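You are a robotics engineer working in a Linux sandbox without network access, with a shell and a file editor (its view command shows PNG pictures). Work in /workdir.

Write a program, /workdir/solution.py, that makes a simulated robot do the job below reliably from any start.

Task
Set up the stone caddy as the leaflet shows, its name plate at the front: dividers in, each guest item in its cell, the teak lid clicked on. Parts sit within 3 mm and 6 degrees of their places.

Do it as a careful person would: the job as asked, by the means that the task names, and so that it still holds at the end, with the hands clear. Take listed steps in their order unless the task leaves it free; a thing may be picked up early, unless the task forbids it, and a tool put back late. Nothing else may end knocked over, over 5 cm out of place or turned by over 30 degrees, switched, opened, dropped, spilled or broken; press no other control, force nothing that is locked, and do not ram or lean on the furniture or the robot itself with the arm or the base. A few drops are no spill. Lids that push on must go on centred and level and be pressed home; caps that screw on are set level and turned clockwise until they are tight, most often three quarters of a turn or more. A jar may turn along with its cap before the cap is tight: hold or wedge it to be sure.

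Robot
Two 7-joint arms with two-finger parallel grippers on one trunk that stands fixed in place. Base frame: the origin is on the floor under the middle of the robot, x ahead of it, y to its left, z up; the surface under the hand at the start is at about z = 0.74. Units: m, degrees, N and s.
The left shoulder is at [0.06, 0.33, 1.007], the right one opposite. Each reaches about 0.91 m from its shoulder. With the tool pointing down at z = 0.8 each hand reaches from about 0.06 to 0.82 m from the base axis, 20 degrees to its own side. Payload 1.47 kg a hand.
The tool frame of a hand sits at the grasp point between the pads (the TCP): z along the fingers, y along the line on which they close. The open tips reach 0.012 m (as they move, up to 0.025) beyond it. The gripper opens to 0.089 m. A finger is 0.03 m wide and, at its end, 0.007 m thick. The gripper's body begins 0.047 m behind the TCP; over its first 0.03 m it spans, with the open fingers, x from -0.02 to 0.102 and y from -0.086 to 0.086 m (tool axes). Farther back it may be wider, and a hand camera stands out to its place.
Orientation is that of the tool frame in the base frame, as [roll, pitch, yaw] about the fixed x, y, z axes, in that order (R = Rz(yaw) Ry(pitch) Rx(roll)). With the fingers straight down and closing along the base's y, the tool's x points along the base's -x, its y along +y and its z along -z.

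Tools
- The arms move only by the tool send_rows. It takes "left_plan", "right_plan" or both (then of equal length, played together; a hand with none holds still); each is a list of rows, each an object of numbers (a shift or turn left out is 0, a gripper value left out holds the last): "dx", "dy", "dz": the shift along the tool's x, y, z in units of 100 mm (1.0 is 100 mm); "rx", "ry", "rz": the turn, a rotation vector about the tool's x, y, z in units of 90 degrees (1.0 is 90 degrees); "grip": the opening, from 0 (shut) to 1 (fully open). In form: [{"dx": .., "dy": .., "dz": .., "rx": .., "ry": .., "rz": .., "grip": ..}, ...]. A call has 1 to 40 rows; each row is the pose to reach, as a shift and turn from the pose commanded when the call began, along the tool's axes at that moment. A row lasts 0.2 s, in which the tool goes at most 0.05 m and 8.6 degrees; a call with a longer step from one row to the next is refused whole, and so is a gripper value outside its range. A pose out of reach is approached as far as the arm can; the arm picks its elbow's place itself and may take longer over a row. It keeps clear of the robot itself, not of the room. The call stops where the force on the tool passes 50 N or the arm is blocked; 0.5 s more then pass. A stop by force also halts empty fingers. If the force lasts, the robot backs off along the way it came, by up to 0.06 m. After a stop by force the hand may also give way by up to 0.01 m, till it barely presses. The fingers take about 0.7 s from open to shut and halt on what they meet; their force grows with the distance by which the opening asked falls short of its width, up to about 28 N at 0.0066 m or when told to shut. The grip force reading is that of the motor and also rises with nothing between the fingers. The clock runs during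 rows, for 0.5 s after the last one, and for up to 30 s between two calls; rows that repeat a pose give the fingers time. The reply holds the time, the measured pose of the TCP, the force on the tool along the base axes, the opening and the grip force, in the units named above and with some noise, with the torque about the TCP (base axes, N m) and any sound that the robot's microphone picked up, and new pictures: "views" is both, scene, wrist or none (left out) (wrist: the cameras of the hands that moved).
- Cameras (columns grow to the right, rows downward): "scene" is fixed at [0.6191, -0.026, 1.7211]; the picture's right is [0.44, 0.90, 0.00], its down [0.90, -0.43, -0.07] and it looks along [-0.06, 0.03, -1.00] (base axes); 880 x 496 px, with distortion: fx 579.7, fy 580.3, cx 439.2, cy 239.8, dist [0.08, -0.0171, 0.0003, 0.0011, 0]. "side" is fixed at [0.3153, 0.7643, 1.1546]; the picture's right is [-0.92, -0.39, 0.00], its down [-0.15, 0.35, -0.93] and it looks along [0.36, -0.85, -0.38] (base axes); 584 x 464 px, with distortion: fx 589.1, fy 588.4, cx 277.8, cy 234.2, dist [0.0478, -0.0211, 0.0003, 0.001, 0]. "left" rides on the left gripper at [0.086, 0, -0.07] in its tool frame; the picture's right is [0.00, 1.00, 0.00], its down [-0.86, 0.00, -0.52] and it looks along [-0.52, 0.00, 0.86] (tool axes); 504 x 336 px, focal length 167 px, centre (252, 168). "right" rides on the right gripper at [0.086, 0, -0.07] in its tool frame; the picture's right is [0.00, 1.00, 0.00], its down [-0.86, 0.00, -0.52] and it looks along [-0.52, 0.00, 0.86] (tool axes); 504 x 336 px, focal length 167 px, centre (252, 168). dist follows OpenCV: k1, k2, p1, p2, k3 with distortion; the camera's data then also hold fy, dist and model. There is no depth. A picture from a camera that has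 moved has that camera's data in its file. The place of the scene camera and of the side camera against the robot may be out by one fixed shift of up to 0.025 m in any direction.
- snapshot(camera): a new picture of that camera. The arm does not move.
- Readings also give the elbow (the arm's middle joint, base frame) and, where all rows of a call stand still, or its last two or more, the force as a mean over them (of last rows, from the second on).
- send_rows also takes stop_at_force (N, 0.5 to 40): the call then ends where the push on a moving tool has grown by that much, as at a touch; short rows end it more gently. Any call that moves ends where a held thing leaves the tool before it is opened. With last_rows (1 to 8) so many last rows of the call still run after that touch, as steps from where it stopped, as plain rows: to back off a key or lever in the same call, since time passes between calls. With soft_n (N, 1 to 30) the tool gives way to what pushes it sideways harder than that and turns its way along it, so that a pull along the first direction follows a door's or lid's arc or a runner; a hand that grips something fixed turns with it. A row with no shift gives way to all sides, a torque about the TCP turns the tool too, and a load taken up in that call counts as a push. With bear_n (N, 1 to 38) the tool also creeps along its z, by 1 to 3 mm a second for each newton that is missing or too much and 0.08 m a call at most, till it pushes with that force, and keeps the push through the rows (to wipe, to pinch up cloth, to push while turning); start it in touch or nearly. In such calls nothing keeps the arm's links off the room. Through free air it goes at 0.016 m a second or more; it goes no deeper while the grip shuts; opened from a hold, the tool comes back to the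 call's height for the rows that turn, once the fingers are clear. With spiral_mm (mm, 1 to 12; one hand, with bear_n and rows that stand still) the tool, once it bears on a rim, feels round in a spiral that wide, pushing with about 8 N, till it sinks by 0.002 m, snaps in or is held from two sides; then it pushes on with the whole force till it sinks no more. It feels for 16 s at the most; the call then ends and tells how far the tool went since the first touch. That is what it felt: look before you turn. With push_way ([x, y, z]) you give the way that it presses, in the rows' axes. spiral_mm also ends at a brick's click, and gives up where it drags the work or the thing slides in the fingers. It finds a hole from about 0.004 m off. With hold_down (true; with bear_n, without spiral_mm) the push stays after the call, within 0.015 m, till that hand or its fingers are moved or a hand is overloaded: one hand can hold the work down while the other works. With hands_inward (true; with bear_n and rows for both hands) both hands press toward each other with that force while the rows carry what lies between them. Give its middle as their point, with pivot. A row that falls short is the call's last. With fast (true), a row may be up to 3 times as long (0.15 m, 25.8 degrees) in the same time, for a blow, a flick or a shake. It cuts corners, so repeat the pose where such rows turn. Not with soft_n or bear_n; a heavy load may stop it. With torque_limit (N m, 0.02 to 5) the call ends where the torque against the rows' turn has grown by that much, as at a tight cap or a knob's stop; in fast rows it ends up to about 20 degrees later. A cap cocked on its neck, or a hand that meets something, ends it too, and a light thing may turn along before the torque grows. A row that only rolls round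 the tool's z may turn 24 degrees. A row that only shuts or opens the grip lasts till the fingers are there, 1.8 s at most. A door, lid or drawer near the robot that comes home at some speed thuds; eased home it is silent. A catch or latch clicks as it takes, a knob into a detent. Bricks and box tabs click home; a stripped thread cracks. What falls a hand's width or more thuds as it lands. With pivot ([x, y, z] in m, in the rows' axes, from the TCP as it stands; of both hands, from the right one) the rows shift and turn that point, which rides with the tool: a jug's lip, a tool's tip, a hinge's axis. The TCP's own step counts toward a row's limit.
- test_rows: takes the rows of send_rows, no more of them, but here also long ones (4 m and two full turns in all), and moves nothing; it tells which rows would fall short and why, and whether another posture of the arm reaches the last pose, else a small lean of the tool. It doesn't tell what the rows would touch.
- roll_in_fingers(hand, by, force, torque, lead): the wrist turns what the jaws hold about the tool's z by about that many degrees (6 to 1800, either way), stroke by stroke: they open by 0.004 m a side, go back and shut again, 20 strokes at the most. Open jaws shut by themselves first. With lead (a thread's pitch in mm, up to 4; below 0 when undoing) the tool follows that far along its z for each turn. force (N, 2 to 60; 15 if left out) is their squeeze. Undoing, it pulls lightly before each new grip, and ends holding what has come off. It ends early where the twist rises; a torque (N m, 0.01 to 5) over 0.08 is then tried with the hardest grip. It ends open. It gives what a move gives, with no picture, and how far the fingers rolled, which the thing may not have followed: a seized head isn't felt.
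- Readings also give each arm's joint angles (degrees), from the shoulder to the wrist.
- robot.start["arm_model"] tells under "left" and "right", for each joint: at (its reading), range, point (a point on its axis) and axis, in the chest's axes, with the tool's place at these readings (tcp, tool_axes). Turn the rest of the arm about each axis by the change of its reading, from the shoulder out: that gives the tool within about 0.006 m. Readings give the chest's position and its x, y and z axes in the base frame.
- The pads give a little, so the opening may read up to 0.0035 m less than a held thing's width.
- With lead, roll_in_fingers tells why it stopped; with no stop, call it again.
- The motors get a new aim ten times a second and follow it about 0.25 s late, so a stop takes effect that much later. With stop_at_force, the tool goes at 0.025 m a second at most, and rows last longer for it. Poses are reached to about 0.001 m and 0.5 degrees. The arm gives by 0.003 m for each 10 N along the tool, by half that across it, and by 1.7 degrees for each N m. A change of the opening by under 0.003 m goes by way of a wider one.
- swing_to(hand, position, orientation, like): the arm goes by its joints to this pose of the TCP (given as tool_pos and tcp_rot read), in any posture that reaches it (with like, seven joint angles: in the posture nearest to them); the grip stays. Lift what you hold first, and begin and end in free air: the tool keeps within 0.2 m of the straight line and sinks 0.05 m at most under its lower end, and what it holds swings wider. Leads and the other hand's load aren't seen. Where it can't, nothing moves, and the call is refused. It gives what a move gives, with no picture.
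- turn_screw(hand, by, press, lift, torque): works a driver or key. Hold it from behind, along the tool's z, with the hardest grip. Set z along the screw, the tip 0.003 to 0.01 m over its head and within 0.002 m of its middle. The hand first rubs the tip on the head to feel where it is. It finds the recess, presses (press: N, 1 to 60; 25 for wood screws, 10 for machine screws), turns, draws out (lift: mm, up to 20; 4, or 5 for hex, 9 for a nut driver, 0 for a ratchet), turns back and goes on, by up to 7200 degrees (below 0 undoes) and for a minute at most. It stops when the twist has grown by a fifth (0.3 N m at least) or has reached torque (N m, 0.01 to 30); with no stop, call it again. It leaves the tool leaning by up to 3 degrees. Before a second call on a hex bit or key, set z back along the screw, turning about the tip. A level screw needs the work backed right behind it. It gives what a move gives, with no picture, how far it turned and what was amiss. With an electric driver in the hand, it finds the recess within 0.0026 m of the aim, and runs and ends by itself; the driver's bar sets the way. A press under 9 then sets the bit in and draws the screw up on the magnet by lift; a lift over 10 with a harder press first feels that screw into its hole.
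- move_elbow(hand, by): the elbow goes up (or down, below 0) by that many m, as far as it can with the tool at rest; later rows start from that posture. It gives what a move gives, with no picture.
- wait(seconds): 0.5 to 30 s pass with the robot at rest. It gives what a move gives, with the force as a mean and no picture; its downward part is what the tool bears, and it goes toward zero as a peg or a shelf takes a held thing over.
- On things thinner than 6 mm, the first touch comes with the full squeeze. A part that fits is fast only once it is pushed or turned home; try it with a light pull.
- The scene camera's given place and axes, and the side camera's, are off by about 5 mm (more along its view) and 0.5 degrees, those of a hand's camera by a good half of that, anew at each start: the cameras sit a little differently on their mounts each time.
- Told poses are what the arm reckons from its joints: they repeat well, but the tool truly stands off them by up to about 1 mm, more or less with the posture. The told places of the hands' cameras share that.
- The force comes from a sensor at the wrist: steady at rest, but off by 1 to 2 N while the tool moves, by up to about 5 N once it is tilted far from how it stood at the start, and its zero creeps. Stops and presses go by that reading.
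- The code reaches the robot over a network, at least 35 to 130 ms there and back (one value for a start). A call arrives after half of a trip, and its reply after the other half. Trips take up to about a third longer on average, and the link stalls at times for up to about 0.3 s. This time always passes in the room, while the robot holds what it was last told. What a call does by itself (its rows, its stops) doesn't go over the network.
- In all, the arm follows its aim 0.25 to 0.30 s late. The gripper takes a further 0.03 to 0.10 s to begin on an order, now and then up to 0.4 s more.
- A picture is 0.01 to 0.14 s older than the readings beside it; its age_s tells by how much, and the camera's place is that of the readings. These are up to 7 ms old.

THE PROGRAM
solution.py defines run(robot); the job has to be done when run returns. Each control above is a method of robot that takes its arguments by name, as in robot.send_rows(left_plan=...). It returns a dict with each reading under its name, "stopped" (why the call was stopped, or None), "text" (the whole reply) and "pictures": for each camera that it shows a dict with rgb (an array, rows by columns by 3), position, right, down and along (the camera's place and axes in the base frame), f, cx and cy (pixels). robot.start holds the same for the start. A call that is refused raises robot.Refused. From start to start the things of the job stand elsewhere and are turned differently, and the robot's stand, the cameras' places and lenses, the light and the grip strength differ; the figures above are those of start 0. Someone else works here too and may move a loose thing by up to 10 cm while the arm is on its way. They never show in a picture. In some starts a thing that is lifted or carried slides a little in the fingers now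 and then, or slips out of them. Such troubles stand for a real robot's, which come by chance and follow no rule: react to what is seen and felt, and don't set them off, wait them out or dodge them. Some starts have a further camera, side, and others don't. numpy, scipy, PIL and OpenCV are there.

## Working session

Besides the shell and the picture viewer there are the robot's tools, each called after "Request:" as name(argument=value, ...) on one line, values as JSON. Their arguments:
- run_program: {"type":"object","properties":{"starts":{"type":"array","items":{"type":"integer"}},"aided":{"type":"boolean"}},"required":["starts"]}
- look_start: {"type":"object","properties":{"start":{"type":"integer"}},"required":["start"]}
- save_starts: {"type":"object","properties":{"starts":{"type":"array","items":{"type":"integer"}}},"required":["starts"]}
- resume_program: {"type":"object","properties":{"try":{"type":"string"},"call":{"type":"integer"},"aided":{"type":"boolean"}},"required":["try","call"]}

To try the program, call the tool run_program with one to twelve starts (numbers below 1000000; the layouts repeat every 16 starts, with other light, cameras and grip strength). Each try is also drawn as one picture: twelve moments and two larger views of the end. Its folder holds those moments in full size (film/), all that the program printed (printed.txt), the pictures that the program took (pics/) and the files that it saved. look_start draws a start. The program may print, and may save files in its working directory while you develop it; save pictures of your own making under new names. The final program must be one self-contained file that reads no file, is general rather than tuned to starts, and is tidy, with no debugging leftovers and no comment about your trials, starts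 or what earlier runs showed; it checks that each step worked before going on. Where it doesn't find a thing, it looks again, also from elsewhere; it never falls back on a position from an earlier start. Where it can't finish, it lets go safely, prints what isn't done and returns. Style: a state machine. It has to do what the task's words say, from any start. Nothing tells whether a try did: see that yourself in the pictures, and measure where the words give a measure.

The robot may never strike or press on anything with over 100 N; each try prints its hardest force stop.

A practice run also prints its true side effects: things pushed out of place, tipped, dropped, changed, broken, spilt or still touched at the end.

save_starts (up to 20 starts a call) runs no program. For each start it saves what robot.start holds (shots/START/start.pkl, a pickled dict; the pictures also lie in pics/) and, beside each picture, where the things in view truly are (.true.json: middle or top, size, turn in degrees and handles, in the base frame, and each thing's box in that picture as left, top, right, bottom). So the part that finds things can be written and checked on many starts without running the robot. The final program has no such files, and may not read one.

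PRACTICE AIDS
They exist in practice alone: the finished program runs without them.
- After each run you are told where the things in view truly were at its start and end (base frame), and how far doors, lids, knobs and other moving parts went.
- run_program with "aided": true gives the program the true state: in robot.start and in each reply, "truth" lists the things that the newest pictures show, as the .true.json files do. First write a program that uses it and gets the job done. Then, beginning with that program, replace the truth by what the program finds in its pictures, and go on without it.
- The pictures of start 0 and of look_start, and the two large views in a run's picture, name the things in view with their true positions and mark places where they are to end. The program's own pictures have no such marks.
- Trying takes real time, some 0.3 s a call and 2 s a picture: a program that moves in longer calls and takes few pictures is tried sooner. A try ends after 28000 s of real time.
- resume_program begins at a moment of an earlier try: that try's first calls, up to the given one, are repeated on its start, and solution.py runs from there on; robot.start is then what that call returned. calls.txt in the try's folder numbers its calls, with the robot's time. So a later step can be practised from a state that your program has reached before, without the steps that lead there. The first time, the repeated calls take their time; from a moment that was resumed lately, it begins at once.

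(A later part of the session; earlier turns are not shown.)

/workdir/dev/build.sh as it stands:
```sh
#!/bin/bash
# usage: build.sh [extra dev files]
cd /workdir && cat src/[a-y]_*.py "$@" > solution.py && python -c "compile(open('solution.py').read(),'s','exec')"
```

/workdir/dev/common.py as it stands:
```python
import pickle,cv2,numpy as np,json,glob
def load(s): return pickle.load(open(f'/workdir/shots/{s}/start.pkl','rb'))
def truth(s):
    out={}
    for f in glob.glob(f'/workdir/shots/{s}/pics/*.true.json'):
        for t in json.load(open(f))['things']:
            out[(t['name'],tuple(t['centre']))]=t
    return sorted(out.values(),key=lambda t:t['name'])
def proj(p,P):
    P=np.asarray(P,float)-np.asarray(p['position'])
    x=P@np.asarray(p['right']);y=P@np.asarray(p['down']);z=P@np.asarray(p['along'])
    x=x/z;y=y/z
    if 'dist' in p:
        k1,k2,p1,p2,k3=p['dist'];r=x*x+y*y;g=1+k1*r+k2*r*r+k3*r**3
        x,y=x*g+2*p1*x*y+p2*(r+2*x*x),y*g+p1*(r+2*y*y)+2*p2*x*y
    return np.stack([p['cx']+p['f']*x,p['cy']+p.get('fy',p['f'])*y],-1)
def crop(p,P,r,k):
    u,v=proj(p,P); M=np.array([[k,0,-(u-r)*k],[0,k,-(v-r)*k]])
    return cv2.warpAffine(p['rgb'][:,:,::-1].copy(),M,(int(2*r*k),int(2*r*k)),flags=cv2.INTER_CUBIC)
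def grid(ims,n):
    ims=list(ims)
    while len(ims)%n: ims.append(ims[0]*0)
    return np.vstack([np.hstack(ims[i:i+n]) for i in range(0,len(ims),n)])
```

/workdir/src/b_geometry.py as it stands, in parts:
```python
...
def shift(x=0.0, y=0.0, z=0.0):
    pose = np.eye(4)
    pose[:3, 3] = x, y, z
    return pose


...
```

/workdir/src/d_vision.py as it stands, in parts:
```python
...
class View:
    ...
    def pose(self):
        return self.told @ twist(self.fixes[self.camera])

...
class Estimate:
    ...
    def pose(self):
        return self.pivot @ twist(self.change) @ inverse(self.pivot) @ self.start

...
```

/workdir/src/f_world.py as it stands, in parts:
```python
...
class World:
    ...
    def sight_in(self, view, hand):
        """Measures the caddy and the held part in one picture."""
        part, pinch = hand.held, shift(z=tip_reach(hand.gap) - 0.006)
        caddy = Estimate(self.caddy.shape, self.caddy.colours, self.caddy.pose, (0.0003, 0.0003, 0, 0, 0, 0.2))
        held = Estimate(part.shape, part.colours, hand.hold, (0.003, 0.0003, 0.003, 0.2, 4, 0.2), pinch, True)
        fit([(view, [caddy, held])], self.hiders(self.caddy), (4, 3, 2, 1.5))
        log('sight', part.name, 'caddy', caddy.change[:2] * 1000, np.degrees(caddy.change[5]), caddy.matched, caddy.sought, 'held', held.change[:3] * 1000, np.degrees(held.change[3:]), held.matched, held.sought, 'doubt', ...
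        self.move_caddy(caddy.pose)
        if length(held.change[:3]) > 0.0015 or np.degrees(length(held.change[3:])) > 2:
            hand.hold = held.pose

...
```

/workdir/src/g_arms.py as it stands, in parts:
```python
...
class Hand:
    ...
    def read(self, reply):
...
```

```bash
cd /workdir && cat src/i_job.py; cat dev/dbg.py
```

```text
# ---------------------------------------------------------------------------------------------
# The job
# ---------------------------------------------------------------------------------------------

class Job:
    """The state machine. Each state is a method that returns the next state."""

    MOST_SETBACKS = 6       # for any one part

    def __init__(self, robot):
        self.robot, self.world = robot, World()
        self.hands = [Hand(robot, 'left', 1), Hand(robot, 'right', -1)]
        self.scene = None                   # the newest view of the fixed camera
        self.hand = self.part = self.grasp = None
        self.way, self.caddy_set = [], False
        self.setbacks = collections.Counter()

    def run(self):
        state = self.survey
        while state:
            try:
                state = state()
            except (Setback, self.robot.Refused) as setback:
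                print('Setback:', setback)
                self.setbacks[self.part] += 1
                state = self.give_up if self.setbacks[self.part] > self.MOST_SETBACKS else self.survey

    # Moves and looks that several states share

    def travel(self, hand, goal, opening=None):
        for other in self.hands:
            if other is not hand:
                self.withdraw(other)
        hand.follow(plan_route(self.world, hand, goal, opening), opening=opening, rest=1)

    def withdraw(self, hand):
        if not hand.parked:
            if hand.pose[2, 3] < 0.95:
                x, y, _ = hand.shoulder + unit((hand.pose[:3, 3] - hand.shoulder) * (1, 1, 0)) * 0.4
                goal = pointing_down(x, y, 1.0, hand.azimuth(hand.pose) + hand.roll(hand.pose))
                hand.follow(plan_route(self.world, hand, goal, None))
            hand.park()

    def view_from(self, hand, place, yaw, opening=FULL_GAP):
        """A picture from about this place, or from as much higher as keeps the hand clear."""
        x, y, z = place
        roll = np.clip(hand.roll(pointing_down(x, y, z, yaw)), 5 - MOST_ROLL, MOST_ROLL - 5)
        yaw, skin = bearing(np.array(place) - hand.shoulder) + roll, gripper_points(opening)
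        while self.world.clearance(apply(hand.drawn_in(pointing_down(x, y, z, yaw)), skin)) < 0.016:
            x, z = x - 0.004, z + 0.006
        self.travel(hand, hand.drawn_in(pointing_down(x, y, z, yaw)), opening)
        return hand.look(self.world.fixes)

    def nearest(self, hands, place):
        return min(hands, key=lambda hand: length(place - hand.shoulder))

    def measure_caddy(self, views, calibrate=False):
        world, caddy = self.world, self.world.caddy
        start = Search(views[0], caddy, world.known(caddy, *world.parts)).climb(caddy.pose, True)
        estimate = Estimate(caddy.shape, caddy.colours, start, (0.005, 0.005, 0, 0, 0, 3))
        fit([(view, [estimate]) for view in views], world.hiders(caddy), (8, 6, 4, 3, 2, 1.5, 1.5),
            (0.004,) * 3 + (0.5,) * 3 if calibrate else None)
        if estimate.share < 0.4:
            raise Setback('the caddy is not where it was')
        world.move_caddy(estimate.pose)

    # The states

    def survey(self):
        """With the arms out of the way, sees where everything is."""
        world = self.world
        for hand in self.hands:
            self.withdraw(hand)
        self.scene = View('scene', self.robot.snapshot(camera='scene')['pictures']['scene'], world.fixes)
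        world.survey(self.scene)
        world.chart_room(self.scene)
        if world.caddy.pose is None:
            raise Setback('the caddy is not to be seen')
        return self.choose if world.front_known else self.read_plate

    def read_plate(self):
        """Looks at the caddy's long sides from close by, to learn which has the name plate."""
        world, caddy = self.world, self.world.caddy
        hand = self.nearest(self.hands, caddy.middle)
        seen = caddy.pose
        outward = caddy.pose[:3, 1] * -np.sign(caddy.pose[0, 1])
        view = self.view_from(hand, caddy.middle + (0, 0, 0.13), bearing(outward) + 45)
        self.measure_caddy([view])
        world.align_scene(self.scene, seen)
        for side in (outward, -outward):
            view = self.view_from(hand, caddy.middle + side * 0.07 + (0, 0, 0.11), bearing(side))
            plate = world.plate_shows(view, side)
            if plate is not None:
                if (caddy.pose[:3, 1] @ side < 0) != plate:
                    caddy.pose = caddy.pose @ turn('z', 180)
                world.front_known = True
                return self.choose
        raise Setback('the name plate is not to be seen')

    def choose(self):
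        """Decides what is to be done next."""
        world = self.world
        if not self.caddy_set:
            self.way, blockers = plan_slide(world, self.hands)
            if blockers:
                self.part = blockers[0]
                return self.pick_to_shift
            if self.way:
                self.part = None
                return self.slide
            self.caddy_set = True
        if not world.loose():
            return self.finish
        self.part = world.loose()[0]
        if self.part.pose is None:
            raise Setback('the %s is not to be seen' % self.part.name)
        plan = plan_pick(world, serving(self.hands, world.caddy.pose), self.part, [Grasp(*self.part.head)])
        if plan is None:
            return self.pick_to_shift
        self.hand = plan[0]
        return self.pick_to_insert if self.hand.calibrated else self.calibrate

    def slide(self):
        """Takes the caddy by a wall, and slides it over the table."""
        world, caddy = self.world, self.world.caddy
        way = self.way
        while len(way) > 1:
            hand, grip, count = plan_wall_grip(world, self.hands, way)
            self.travel(hand, hand.drawn_in(shift(z=0.07) @ caddy.pose @ grip), 0.036)
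            self.measure_caddy([hand.look(world.fixes)])
            if length((caddy.pose - way[0])[:3, 3]) > 0.012:
                raise Setback('the caddy is not where it was')
            hand.follow([shift(z=0.03) @ caddy.pose @ grip], 0.02)
            if hand.feel(caddy.pose @ grip, 6, 0.005):
                hand.follow([shift(z=0.05) @ hand.aim])
                raise Setback('the fingers met something beside the wall of the caddy')
            hand.grip(0)
            if abs(hand.gap - WALL) < 0.004:
                hand.follow([pose @ grip for pose in way[1:count]], 0.015, rest=2)
            held = abs(hand.gap - WALL) < 0.004
            moved = hand.pose @ inverse(grip)
            world.move_caddy(standing(*moved[:2, 3], TABLE, yaw_of(moved)))
            hand.grip(0.03)
            hand.follow([hand.drawn_in(shift(z=0.05) @ hand.aim)])
            if not held:
                raise Setback('the fingers lost the wall of the caddy')
            way = way[count - 1:]
        self.way, self.caddy_set = [], True
        return self.survey

    def calibrate(self):
        """Views the caddy from all round, to learn how the hand's camera sits on its mount."""
        world, hand, caddy = self.world, self.hand, self.world.caddy
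        yaws = sorted((yaw_of(caddy.pose) + 45 + 90 * i for i in range(4)),
                      key=lambda yaw: hand.roll(pointing_down(*caddy.middle, yaw)))
        seen = caddy.pose
        views = [self.view_from(hand, caddy.middle + (0, 0, 0.085), yaw) for yaw in yaws]
        self.measure_caddy(views, calibrate=True)
        hand.calibrated = True
        return self.choose

    def take(self, hands, grasps):
        """Looks at the part from one side and from close above, then takes it and lifts it."""
        world, part = self.world, self.part

        def plan():
            found = plan_pick(world, hands, part, grasps)
            if found is None:
                raise Setback('no hand can take the %s' % part.name)
            return found

        hand, grasp, part.pose, play = plan()
        tool, top = part.pose @ grasp.pose, apply(part.pose, part.shape.corners)[:, 2].max()
        roll = hand.roll(tool)
        yaw = hand.azimuth(tool) + roll - np.copysign(60, roll)
        views = [self.view_from(hand, (*part.middle[:2], top + 0.055), yaw)]
        world.refine(views, part)
        hands = [hand]
        hand, grasp, part.pose, play = plan()
        tool, opening = part.pose @ grasp.pose, grasp.width + 2 * play
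        back = (top + 0.008 - apply(tool, (0, 0, tip_reach(grasp.width)))[2]) / -tool[2, 2]
        self.travel(hand, hand.drawn_in(tool @ shift(z=-back - 0.02)), opening)
        hand.follow([hand.drawn_in(tool @ shift(z=-back))], 0.02, rest=1)
        world.refine(views + [hand.look(world.fixes)], part)
        tool = part.pose @ grasp.pose
        hand.follow([hand.drawn_in(tool @ shift(z=-back))])
        if hand.feel(tool, 5, 0.005):
            hand.follow([hand.aim @ shift(z=-back)])
            raise Setback('the fingers met something beside the %s' % part.name)
        hand.follow([tool], rest=1)
        offset = (inverse(hand.pose) @ part.pose)[:3, 3]
        hand.grip(0)
        if abs(hand.gap - grasp.width) > 0.004:
            hand.grip(opening)
            hand.follow([hand.aim @ shift(z=-back)])
            raise Setback('the fingers missed the %s' % part.name)
        hand.held, hand.hold, part.pose = part, inverse(grasp.pose), None
        hand.hold[[0, 2], 3] = offset[[0, 2]]
        self.hand, self.grasp = hand, grasp
        hand.follow([shift(z=0.015) @ hand.aim], 0.005)

    def let_go(self, play):
        """Opens the fingers, and draws them back off the part."""
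        hand, part = self.hand, self.hand.held
        part.pose, hand.held = hand.pose @ hand.hold, None
        hand.grip(self.grasp.width + 2 * play)
        back = part.top - part.head[0] + 0.02
        hand.follow([hand.aim @ shift(z=-back)], 0.01)

    def pick_to_shift(self):
        part = self.part
        if not part.waist:
            raise Setback('no hand can take the %s' % part.name)
        self.take(self.hands, [Grasp(*part.head)] + [Grasp(*part.waist, tilt=tilt)
                                                    for tilt in (0, 15, -15, 30, -30, 45, -45)])
        return self.set_down

    def set_down(self):
        """Stands the held part on a free spot of the table."""
        world, hand, part = self.world, self.hand, self.part
        servers = serving(self.hands, self.way[-1] if self.way else world.caddy.pose)
        tool = plan_spot(world, hand, part, self.grasp, servers, self.way) @ inverse(hand.hold)
        self.travel(hand, shift(z=0.012) @ tool)
        if not hand.feel(shift(z=-0.004) @ tool, 3, 0.002):
            print('no touch')
        self.let_go(0.008)
        part.rest = 'upright'
        return self.survey

    def pick_to_insert(self):
        self.take([self.hand], [Grasp(*self.part.head)])
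        return self.insert

    def insert(self):
        """Brings the held part over its place, sights it in, and lowers it till it sits."""
        world, hand, part, caddy = self.world, self.hand, self.part, self.world.caddy

        def outward(tool):
            return 3 * length((apply(tool, CAMERA_MOUNT) - caddy.middle)[:2])

        score, spun = plan_hold(world, hand, part, caddy.pose @ part.home, self.grasp, PLAY, outward)
        if score is None:
            raise Setback('the hand has no room at the place of the %s' % part.name)
        home = inverse(caddy.pose) @ spun
        self.travel(hand, shift(z=part.entry + 0.008) @ caddy.pose @ home @ inverse(hand.hold))
        world.sight_in(hand.look(world.fixes), hand)
        seat = caddy.pose @ home @ inverse(hand.hold)
        hand.settle(shift(z=part.entry + 0.003) @ seat)
        if part is not world.lid and not self.lower(seat):
            hand.follow([shift(z=part.entry + 0.008) @ seat], 0.01)
            self.setbacks[part] += 1
            if self.setbacks[part] > 3:
                return self.give_up
            return self.insert
        if part is world.lid:
            for i in range(12):
                hand.follow([shift(z=-0.002) @ hand.aim], rest=2)
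                log('lid', untwist(inverse(seat) @ hand.pose)[:3] * 1000, hand.load)
                if hand.load[0, 2] > 28: break
        self.let_go(PLAY)
        part.pose, part.placed = caddy.pose @ part.home, True
        hand.follow([shift(z=0.02) @ hand.aim])
        hand.look(world.fixes)
        return self.survey

    def lower(self, seat):
        """Lowers the held part gently. Where it catches, edges away from the touch and goes on.
        Tells whether the tool came down to the seat."""
        hand, part = self.hand, self.part
        free = hand.load
        for _ in range(10):
            bottom = shift(z=seat[2, 3] - 0.002 - hand.aim[2, 3]) @ hand.aim
            hand.feel(bottom, 2.5, 0.0015)
            log('lower', part.name, 'at', untwist(inverse(seat) @ hand.pose)[:3] * 1000, np.degrees(untwist(inverse(seat) @ hand.pose)[3:]))
            if hand.pose[2, 3] < seat[2, 3] + 0.0015:
                return True
            hand.follow([shift(z=-0.0012) @ hand.aim], rest=2)
            force, torque = (hand.load - free) @ hand.pose[:3, :3]
            log('   press', untwist(inverse(seat) @ hand.pose)[:3] * 1000, force, torque)
            if force[2] < -0.7:
                step = np.clip(0.0004 * force[:2], -0.0006, 0.0006)
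                if not part.waist and abs(force[1]) < -0.7 * force[2]:
                    touch = -torque[1] / force[2] - hand.hold[0, 3]
                    step[0] -= 0.0007 * np.sign(touch) * (abs(touch) > 0.025)
                hand.follow([shift(z=0.003) @ hand.aim @ shift(*step)], rest=2)
        return False

    def finish(self):
        print('The caddy is set up.')

    def give_up(self):
        print('Not done:', ', '.join(part.name for part in self.world.loose()))


def run(robot):
    Job(robot).run()


# ---- development hooks ----
import pickle, time, os, traceback
_LOG = open('log.txt', 'w')
_T = [0.0]
def _fmt(a):
    if isinstance(a, (float, np.floating)): return '%.2f' % a
    if isinstance(a, np.ndarray): return '[' + ' '.join('%.2f' % x for x in a.ravel()) + ']'
    return str(a)
def log(*a):
    _LOG.write('%.0f #%d ' % (_T[0], _N[0]) + ' '.join(map(_fmt, a)) + '\n'); _LOG.flush()
_N = [0]
_fit0 = fit
_F = [0]
def fit(sightings, hiders=(), reaches=(4, 3, 2, 1.5), camera_spread=None):
    v0 = sightings[0][0]
    if v0.tool is not None:
        rec = dict(views=[(v.camera, v.picture, v.tool, v.gap, [(e.start, e.pivot, e.spread, e.in_hand, e.colours, e.shape.high) for e in es]) for v, es in sightings], fix=v0.fixes[v0.camera].copy(), reaches=reaches)
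    m = _fit0(sightings, hiders, reaches, camera_spread)
    if v0.tool is not None:
        _F[0] += 1
        os.makedirs('fits', exist_ok=True)
        ims = []
        for view, _ in sightings[:4]:
            k = 2
            im = cv2.resize(view.rgb[:, :, ::-1].astype(np.uint8), None, fx=k, fy=k, interpolation=cv2.INTER_CUBIC)
            for v, e, pts, pix, nrm in m:
                if v is not view: continue
                pose = e.frame(v) @ e.pose
                for q in v.project(apply(pose, e.shape.edges(apply(inverse(pose), v.pose[:3, 3]))[0])):
                    cv2.circle(im, tuple(np.int32(np.round((q + .5) * k - .5))), 0, (0, 0, 255), -1)
                if len(pts):
                    miss = ((v.project(apply(pose, pts)) - pix) * nrm).sum(1)
                    for q, d in zip(pix, miss):
                        cv2.circle(im, tuple(np.int32(np.round((q + .5) * k - .5))), 1, (0, 255, 0) if abs(d) < .8 else (0, 255, 255), -1)
            ims.append(im[60:600, 204:804])
        cv2.imwrite('fits/%03d_%d.jpg' % (_N[0], _F[0]), np.hstack(ims))
    return m
_view0 = View.__init__
def _view(self, camera, picture, *a, **k):
    _view0(self, camera, picture, *a, **k); self.picture = picture
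    os.makedirs('views', exist_ok=True)
    w = _JOB[0].world if _JOB else None
    state = w and dict(fixes={c: f.copy() for c, f in w.fixes.items()}, things={t.name: (t.pose, t.rest, getattr(t, 'placed', False)) for t in [w.leaflet, w.caddy] + w.parts}, held={h.name: (h.held and h.held.name, h.hold) for h in _JOB[0].hands})
    if _TR[0] and w:
        for h in _JOB[0].hands:
            if h.held and h.name == camera:
                mid = apply(h.pose @ h.hold, h.held.shape.middle)
                ts = [t for t in _TR[0] if h.held.name.replace('first ', '').replace('second ', '') in t['name']]
                if ts:
                    t = min(ts, key=lambda t: length(mid - t['centre']))
                    log('  true-hold', (np.array(t['centre']) - mid) @ h.pose[:3, :3] * 1000, 'tilt', t['tilt'])
    pickle.dump(dict(camera=camera, picture=picture, tool=self.tool, gap=self.gap, state=state, truth=_TR[0]), open('views/%03d.pkl' % _N[0], 'wb'))
View.__init__ = _view
_JOB, _TR = [], [None]
class _Spy:
    def __init__(s, r): s.r = r; s.start = r.start; s.Refused = r.Refused
    def __getattr__(s, n):
        def call(**k):
            _N[0] += 1
            r = getattr(s.r, n)(**k)
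            _T[0] = r.get('t', _T[0]); _TR[0] = r.get('truth')
            snd = {k: v for k, v in r.items() if 'sound' in k or 'hear' in k}
            if r.get('stopped') and 'as much as was asked' not in r['stopped'] or snd: log('  !', n, r.get('stopped'), snd)
            return r
        return call
def _traced(name):
    f = getattr(Job, name)
    def g(self, *a):
        t = time.process_time()
        log('>', name, self.part and self.part.name, self.hand and self.hand.name)
        if name in ('choose',): pickle.dump((self.world.fixes, self.world.room, {t.name: (t.pose, t.rest, getattr(t, 'placed', False)) for t in [self.world.leaflet, self.world.caddy] + self.world.parts}, [h.calibrated for h in self.hands], self.caddy_set), open('views/state%03d.pkl' % _N[0], 'wb'))
        try: return f(self, *a)
        except Exception as e:
            log('  EXC', repr(e)); raise
    setattr(Job, name, g)
for _n, _f in list(vars(Job).items()):
    if callable(_f) and _f.__code__.co_argcount == 1 and _n != 'run': _traced(_n)
def run(robot):
    job = Job(_Spy(robot)); _JOB.append(job); t = time.process_time()
    if os.path.exists('/workdir/dev/resume.pkl'):
        fixes, job.world.room, things, cal, job.caddy_set = pickle.load(open('/workdir/dev/resume.pkl', 'rb'))
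        job.world.fixes.update(fixes); job.world.front_known = True
        for th in [job.world.leaflet, job.world.caddy] + job.world.parts: th.pose, th.rest, th.placed = things[th.name]
        for h, c in zip(job.hands, cal): h.calibrated = c
    job.run()
    log('cpu', time.process_time() - t)
```

View /workdir/start0/pics/000_scene.png

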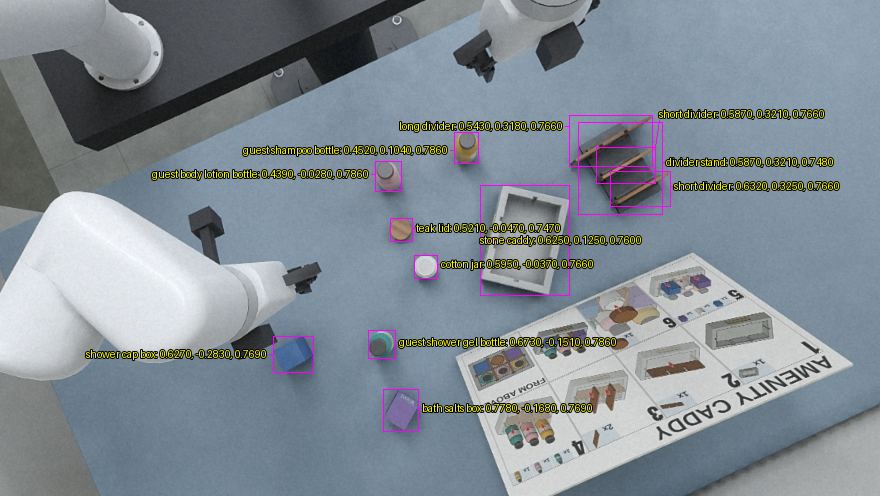

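```bash
cd /workdir && ls runs; cat runs/014_start0/log.txt | tail -60; cat dev/lib.py; cat shots/0/pics/*scene*.true.json 2>/dev/null | head -80
```

```text
002_start4
003_start0
004_start0
005_start0
006_start0
007_start0
007_start1
007_start15
007_start5
007_start8
007_start9
008_start0
009_start0
010_start0
011_start0
012_start0
013_start0
014_start0
355 #134 lower second short divider at [1.79 -0.62 -2.24] [0.01 0.08 0.13]
356 #135    press [1.79 -0.62 -2.24] [-0.35 -0.49 -2.52] [-0.01 -0.09 -0.00]
359 #137 lower second short divider at [1.99 -0.12 -2.43] [0.01 -0.02 0.13]
360 #138    press [1.99 -0.32 -2.33] [-1.83 0.97 -2.39] [-0.09 -0.10 0.02]
362 #140 lower second short divider at [1.89 -0.42 -2.94] [0.01 -0.02 0.03]
364 #141    press [1.79 -0.02 -2.84] [-3.32 -0.93 -1.43] [0.00 -0.05 -0.06]
366 #143 lower second short divider at [2.00 -0.51 -4.93] [0.01 -0.02 0.13]
367 #144    press [2.09 -0.31 -4.03] [-2.02 0.25 -0.51] [-0.03 -0.07 0.03]
369 #145 lower second short divider at [1.89 -0.42 -2.24] [0.01 -0.02 0.13]
370 #146    press [1.89 -0.12 -2.14] [-3.22 -1.43 -3.02] [0.05 -0.07 -0.05]
372 #148 lower second short divider at [1.99 -0.62 -3.73] [-0.09 -0.02 0.13]
374 #149    press [1.99 -0.72 -3.43] [-1.95 1.59 -1.53] [-0.02 -0.04 -0.01]
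376 #151 > insert second short divider left
379 #153   true-hold [-0.53 0.05 2.47] tilt 0
379 #153 sight second short divider caddy [0.54 0.40] 0.09 340 381 held [0.04 0.01 -0.85] [0.02 -0.30 0.02] 75 78 doubt [0.34 0.16 1.70] [0.16 0.53 0.14]
389 #156 lower second short divider at [0.71 -0.05 -2.14] [-0.09 0.08 0.22]
390 #157    press [0.81 0.05 -2.14] [-0.30 -0.29 -2.32] [0.00 -0.10 -0.01]
393 #159 lower second short divider at [0.91 0.05 -2.24] [-0.09 0.08 0.22]
394 #160    press [1.01 0.05 -2.24] [-0.30 -0.24 -2.07] [0.02 -0.08 -0.01]
396 #162 lower second short divider at [1.51 -0.45 -2.34] [-0.09 0.08 0.22]
398 #163    press [1.51 -0.45 -2.34] [-0.43 -0.24 -2.15] [-0.01 -0.09 -0.01]
400 #165 lower second short divider at [1.51 0.05 -3.24] [-0.09 -0.02 0.22]
402 #166    press [1.41 -0.55 -2.54] [-1.63 0.63 -0.36] [-0.05 -0.08 -0.00]
403 #167 lower second short divider at [1.51 -0.55 -2.34] [-0.09 -0.02 0.22]
404 #168    press [1.51 -0.45 -2.34] [-2.90 -1.04 -2.85] [0.01 -0.10 -0.02]
406 #170 lower second short divider at [1.42 -0.35 -3.84] [-0.09 -0.02 0.22]
407 #171    press [1.51 -0.25 -2.74] [-2.07 0.34 -0.43] [-0.05 -0.08 0.02]
408 #172 lower second short divider at [1.51 -0.25 -2.44] [-0.09 -0.02 0.22]
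410 #173    press [1.51 -0.15 -2.34] [-3.10 -0.92 -2.64] [0.02 -0.11 -0.01]
412 #175 lower second short divider at [1.42 -0.35 -3.94] [-0.09 0.08 0.22]
413 #176    press [1.42 -0.35 -3.74] [-1.87 1.60 -1.31] [-0.06 -0.07 -0.01]
416 #178 lower second short divider at [1.41 -0.45 -2.34] [-0.09 0.08 0.22]
417 #179    press [1.41 -0.45 -2.34] [-0.58 -0.48 -2.28] [-0.06 -0.06 -0.00]
420 #181 lower second short divider at [1.62 -0.45 -3.34] [-0.09 0.08 0.22]
421 #182    press [1.72 -0.65 -3.04] [-1.77 1.09 -1.08] [-0.06 -0.04 -0.00]
424 #184 > insert second short divider left
427 #186   true-hold [-0.13 -0.20 2.17] tilt 0
427 #186 sight second short divider caddy [0.84 0.13] -0.14 313 383 held [0.26 -0.05 0.11] [-0.00 0.40 -0.00] 73 80 doubt [0.36 0.16 1.77] [0.16 0.66 0.14]
440 #191 lower second short divider at [0.43 0.13 -2.34] [0.11 -0.22 -0.02]
441 #192    press [0.53 0.23 -2.14] [-0.54 -0.24 -2.18] [-0.00 0.08 -0.01]
444 #194 lower second short divider at [-0.07 0.13 -2.34] [0.11 -0.22 -0.02]
445 #195    press [0.03 0.23 -2.24] [-0.36 -0.37 -2.06] [-0.06 0.03 -0.02]
448 #197 lower second short divider at [-0.17 -0.17 -2.34] [0.11 -0.22 -0.02]
449 #198    press [-0.07 -0.07 -2.24] [-0.53 -0.30 -2.00] [-0.01 0.01 -0.01]
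452 #200 lower second short divider at [-0.27 -0.37 -2.24] [0.11 -0.12 -0.02]
453 #201    press [-0.27 -0.37 -2.24] [-0.67 -0.49 -2.68] [-0.00 0.01 -0.00]
456 #203 lower second short divider at [-0.47 -0.47 -2.24] [0.11 -0.12 -0.02]
457 #204    press [-0.47 -0.37 -2.24] [-0.54 -0.29 -2.54] [0.01 -0.02 -0.01]
459 #206 lower second short divider at [-0.47 -0.37 -2.34] [0.11 -0.22 -0.02]
460 #207    press [-0.17 -0.27 -2.24] [-0.23 -0.06 -2.00] [0.02 0.01 0.00]
463 #209 lower second short divider at [-0.17 -0.47 -2.34] [0.11 -0.22 -0.02]
464 #210    press [-0.07 -0.47 -2.34] [-0.67 -0.33 -2.48] [0.01 0.03 -0.01]
467 #212 lower second short divider at [-0.57 -0.47 -2.24] [0.11 -0.22 -0.02]
468 #213    press [-0.57 -0.47 -2.24] [-0.83 -0.55 -2.54] [-0.03 0.02 0.01]
471 #215 lower second short divider at [-0.57 -0.67 -2.35] [0.01 -0.22 0.08]
472 #216    press [-0.67 -0.57 -2.35] [1.72 1.00 -0.88] [-0.01 0.06 0.04]
475 #218 lower second short divider at [-0.47 -0.37 -2.44] [0.11 -0.22 -0.02]
476 #219    press [-0.37 -0.27 -2.44] [-0.79 -0.51 -2.40] [0.01 0.03 -0.01]
479 #221 > give_up second short divider left
479 #221 cpu 4.95
import glob,pickle,json
exec(''.join(open(f).read() for f in sorted(glob.glob('/workdir/src/[a-y]_*.py'))))
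from common import load,truth,grid
def told_tool(d,h):
    T=shift(*d[h+'_tool_pos']);T[:3,:3]=Rotation.from_euler('xyz',d[h+'_tcp_rot'],degrees=True).as_matrix();return T
def overlay(view,matches,k=3,box=None,extra=()):
    im=cv2.resize(view.rgb[:,:,::-1].astype(np.uint8),None,fx=k,fy=k,interpolation=cv2.INTER_CUBIC)
    allp=[]
    for v,e,pts,pix,nrm in matches:
        if v is not view: continue
        pose=e.frame(v)@e.pose
        P=e.shape.edges(apply(inverse(pose),v.pose[:3,3]))[0]
        for q in v.project(apply(pose,P)): cv2.circle(im,tuple(np.int32(np.round((q+.5)*k-.5))),1,(0,0,255),-1)
        if len(pts)==0: continue
        miss=((v.project(apply(pose,pts))-pix)*nrm).sum(1)
        for q,m in zip(pix,miss): cv2.circle(im,tuple(np.int32(np.round((q+.5)*k-.5))),1,(0,255,0) if abs(m)<.8 else (0,255,255),-1)
        if e.colours!=('finger',): allp.append(pix)
    if box and allp:
        c=(np.vstack(allp).min(0)+np.vstack(allp).max(0))/2*k
        im=cv2.warpAffine(im,np.array([[1,0,-int(c[0]-box/2)],[0,1,-int(c[1]-box/2)]],float),(box,box))
    return im
def misses(matches):
    return [((v.project(apply(e.frame(v)@e.pose,pts))-pix)*nrm).sum(1) for v,e,pts,pix,nrm in matches]
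NM={'shampoo':'guest shampoo bottle','body lotion':'guest body lotion bottle','shower gel':'guest shower gel bottle','bath salts':'bath salts box','shower cap':'shower cap box','cotton jar':'cotton jar','teak lid':'teak lid','long divider':'long divider','first short divider':'short divider','second short divider':'short divider','caddy':'stone caddy'}
def outline(v,things,col=(0,255,0)):
    im=v.rgb[:,:,::-1].astype(np.uint8).copy()
    for th in things:
        mask,win=v.silhouette(th.shape,th.pose); full=np.zeros(v.size,np.uint8); full[win]=mask
        cv2.drawContours(im,cv2.findContours(full,0,1)[0],-1,col,1)
    return im
def surveyed(pic,T):
    w=World(); v=View('scene',pic,w.fixes); w.survey(v)
    t=[t for t in T if t['name']=='stone caddy'][0]; P=standing(*t['centre'][:2],TABLE,t['yaw'])
    v.fixes['scene'][:3]=-v.told[:3,:3].T@(w.caddy.pose[:3,3]-P[:3,3])
    fit([(v,[Estimate(w.caddy.shape,w.caddy.colours,P,np.zeros(6))])],camera_spread=(.02,.02,.015,.5,.5,.5))
    for th in w.known(): th.pose=None
    w.caddy.pose=P; w.survey(v); w.chart_room(v); w.front_known=True
    return w,v
def log(*a): print(*[np.round(x,2) if isinstance(x,(float,np.ndarray)) else x for x in a])
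class Fake:
    def __init__(s): s.start=load(0)
def hands(): return [Hand(Fake(),'left',1),Hand(Fake(),'right',-1)]
def true_world(s):
    T=truth(s); w,v=surveyed(load(s)['pictures']['scene'],T); return w,v
{"time_s": 0.0, "things": [{"name": "stone caddy", "centre": [0.625, 0.125, 0.76], "size": [0.154, 0.109, 0.04], "yaw": -39.0, "tilt": 0, "foot_top_z": [0.74, 0.78], "box": [480, 185, 569, 295]}, {"name": "long divider", "centre": [0.543, 0.318, 0.766], "size": [0.137, 0.005, 0.04], "yaw": -86.0, "tilt": 0, "foot_top_z": [0.746, 0.786], "box": [569, 115, 652, 166]}, {"name": "short divider", "centre": [0.587, 0.321, 0.766], "size": [0.092, 0.005, 0.04], "yaw": -86.0, "tilt": 0, "foot_top_z": [0.746, 0.786], "box": [596, 147, 655, 183]}, {"name": "short divider", "centre": [0.632, 0.325, 0.766], "size": [0.092, 0.005, 0.04], "yaw": -86.0, "tilt": 0, "foot_top_z": [0.746, 0.786], "box": [610, 171, 670, 206]}, {"name": "guest shampoo bottle", "centre": [0.452, 0.104, 0.786], "size": [0.036, 0.036, 0.092], "yaw": -179.0, "tilt": 0, "foot_top_z": [0.74, 0.832], "box": [454, 132, 478, 163]}, {"name": "guest body lotion bottle", "centre": [0.439, -0.028, 0.786], "size": [0.036, 0.036, 0.092], "yaw": -90.0, "tilt": 0, "foot_top_z": [0.74, 0.832], "box": [375, 161, 401, 191]}, {"name": "guest shower gel bottle", "centre": [0.673, -0.151, 0.786], "size": [0.036, 0.036, 0.092], "yaw": 167.0, "tilt": 0, "foot_top_z": [0.74, 0.832], "box": [368, 330, 395, 358]}, {"name": "bath salts box", "centre": [0.778, -0.168, 0.769], "size": [0.037, 0.037, 0.058], "yaw": -146.0, "tilt": 0, "foot_top_z": [0.74, 0.798], "box": [383, 389, 418, 431]}, {"name": "shower cap box", "centre": [0.627, -0.283, 0.769], "size": [0.037, 0.037, 0.058], "yaw": 92.0, "tilt": 0, "foot_top_z": [0.74, 0.798],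 "box": [273, 336, 313, 372]}, {"name": "cotton jar", "centre": [0.595, -0.037, 0.766], "size": [0.036, 0.036, 0.053], "yaw": -38.0, "tilt": 0, "foot_top_z": [0.74, 0.793], "box": [414, 255, 437, 278]}, {"name": "teak lid", "centre": [0.521, -0.047, 0.747], "size": [0.036, 0.036, 0.014], "yaw": 37.0, "tilt": 0, "foot_top_z": [0.74, 0.754], "box": [390, 218, 412, 241]}, {"name": "divider stand", "centre": [0.587, 0.321, 0.748], "size": [0.08, 0.13, 0.017], "yaw": -86.0, "tilt": 0, "foot_top_z": [0.74, 0.757], "box": [578, 122, 662, 214]}]}
```

```bash
cd /workdir && rm -f dev/resume.pkl && python - <<'E'
import re
p='src/i_job.py'; s=open(p).read()
s=s.replace("if hand.pose[2, 3] < seat[2, 3] + 0.0015:","if hand.pose[2, 3] < seat[2, 3] + 0.005:")
s=s.replace("bottom = shift(z=seat[2, 3] - 0.002 - hand.aim[2, 3]) @ hand.aim","bottom = shift(z=seat[2, 3] - 0.004 - hand.aim[2, 3]) @ hand.aim")
open(p,'w').write(s)
p='src/f_world.py'; s=open(p).read()
s=s.replace("(0.003, 0.0003, 0.003, 0.2, 4, 0.2)","(0.003, 0.0003, 0.001, 0.2, 4, 0.2)")
open(p,'w').write(s)
p='dev/dbg.py'; s=open(p).read()
s=s.replace("snd = {k: v for k, v in r.items() if 'sound' in k or 'hear' in k}","snd = {k: v for k, v in r.items() if not k.startswith(('left_', 'right_', 'chest')) and k not in ('t', 'text', 'pictures', 'truth', 'stopped')}")
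open(p,'w').write(s)
E
dev/build.sh dev/dbg.py
```

```text
(no output)
```

Request:
run_program(starts=[0], aided=true)

```text
start 0: the program ran to its end; ended at 829 s after 450 calls; force stops 0; side effects: hk guest cap is still touched; picture: runs/015_start0/film.png
truly, at the start (base frame, m): stone caddy middle [0.625, 0.125, 0.76], turned -39.0 degrees; long divider middle [0.543, 0.318, 0.766], turned -86.0 degrees; short divider middle [0.587, 0.321, 0.766], turned -86.0 degrees; short divider middle [0.632, 0.325, 0.766], turned -86.0 degrees; guest shampoo bottle middle [0.452, 0.104, 0.786], turned -179.0 degrees; guest body lotion bottle middle [0.439, -0.028, 0.786], turned -90.0 degrees; guest shower gel bottle middle [0.673, -0.151, 0.786], turned 167.0 degrees; bath salts box middle [0.778, -0.168, 0.769], turned -146.0 degrees; shower cap box middle [0.627, -0.283, 0.769], turned 92.0 degrees; cotton jar middle [0.595, -0.037, 0.766], turned -38.0 degrees; teak lid middle [0.521, -0.047, 0.747], turned 37.0 degrees; divider stand middle [0.587, 0.321, 0.748], turned -86.0 degrees
truly, at the end (base frame, m): stone caddy middle [0.524, 0.08, 0.76], turned -89.0 degrees; long divider middle [0.524, 0.081, 0.774], turned -89.0 degrees; short divider middle [0.523, 0.103, 0.774], turned 1.0 degrees; short divider middle [0.524, 0.058, 0.774], turned 1.0 degrees; guest shampoo bottle middle [0.544, 0.125, 0.8], turned -118.0 degrees; guest body lotion bottle middle [0.546, 0.081, 0.8], turned -74.0 degrees; guest shower gel bottle middle [0.547, 0.037, 0.8], turned 93.0 degrees; bath salts box middle [0.501, 0.125, 0.783], turned -180.0 degrees; shower cap box middle [0.506, 0.036, 0.829], turned 90.0 degrees; cotton jar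 middle [0.595, -0.037, 0.766], turned -38.0 degrees; teak lid middle [0.521, -0.047, 0.747], turned 37.0 degrees; divider stand middle [0.587, 0.321, 0.748], turned -85.0 degrees; leaflet middle [0.85, 0.149, 0.873], turned -92.0 degrees
Not done: shower cap, cotton jar, teak lid
```

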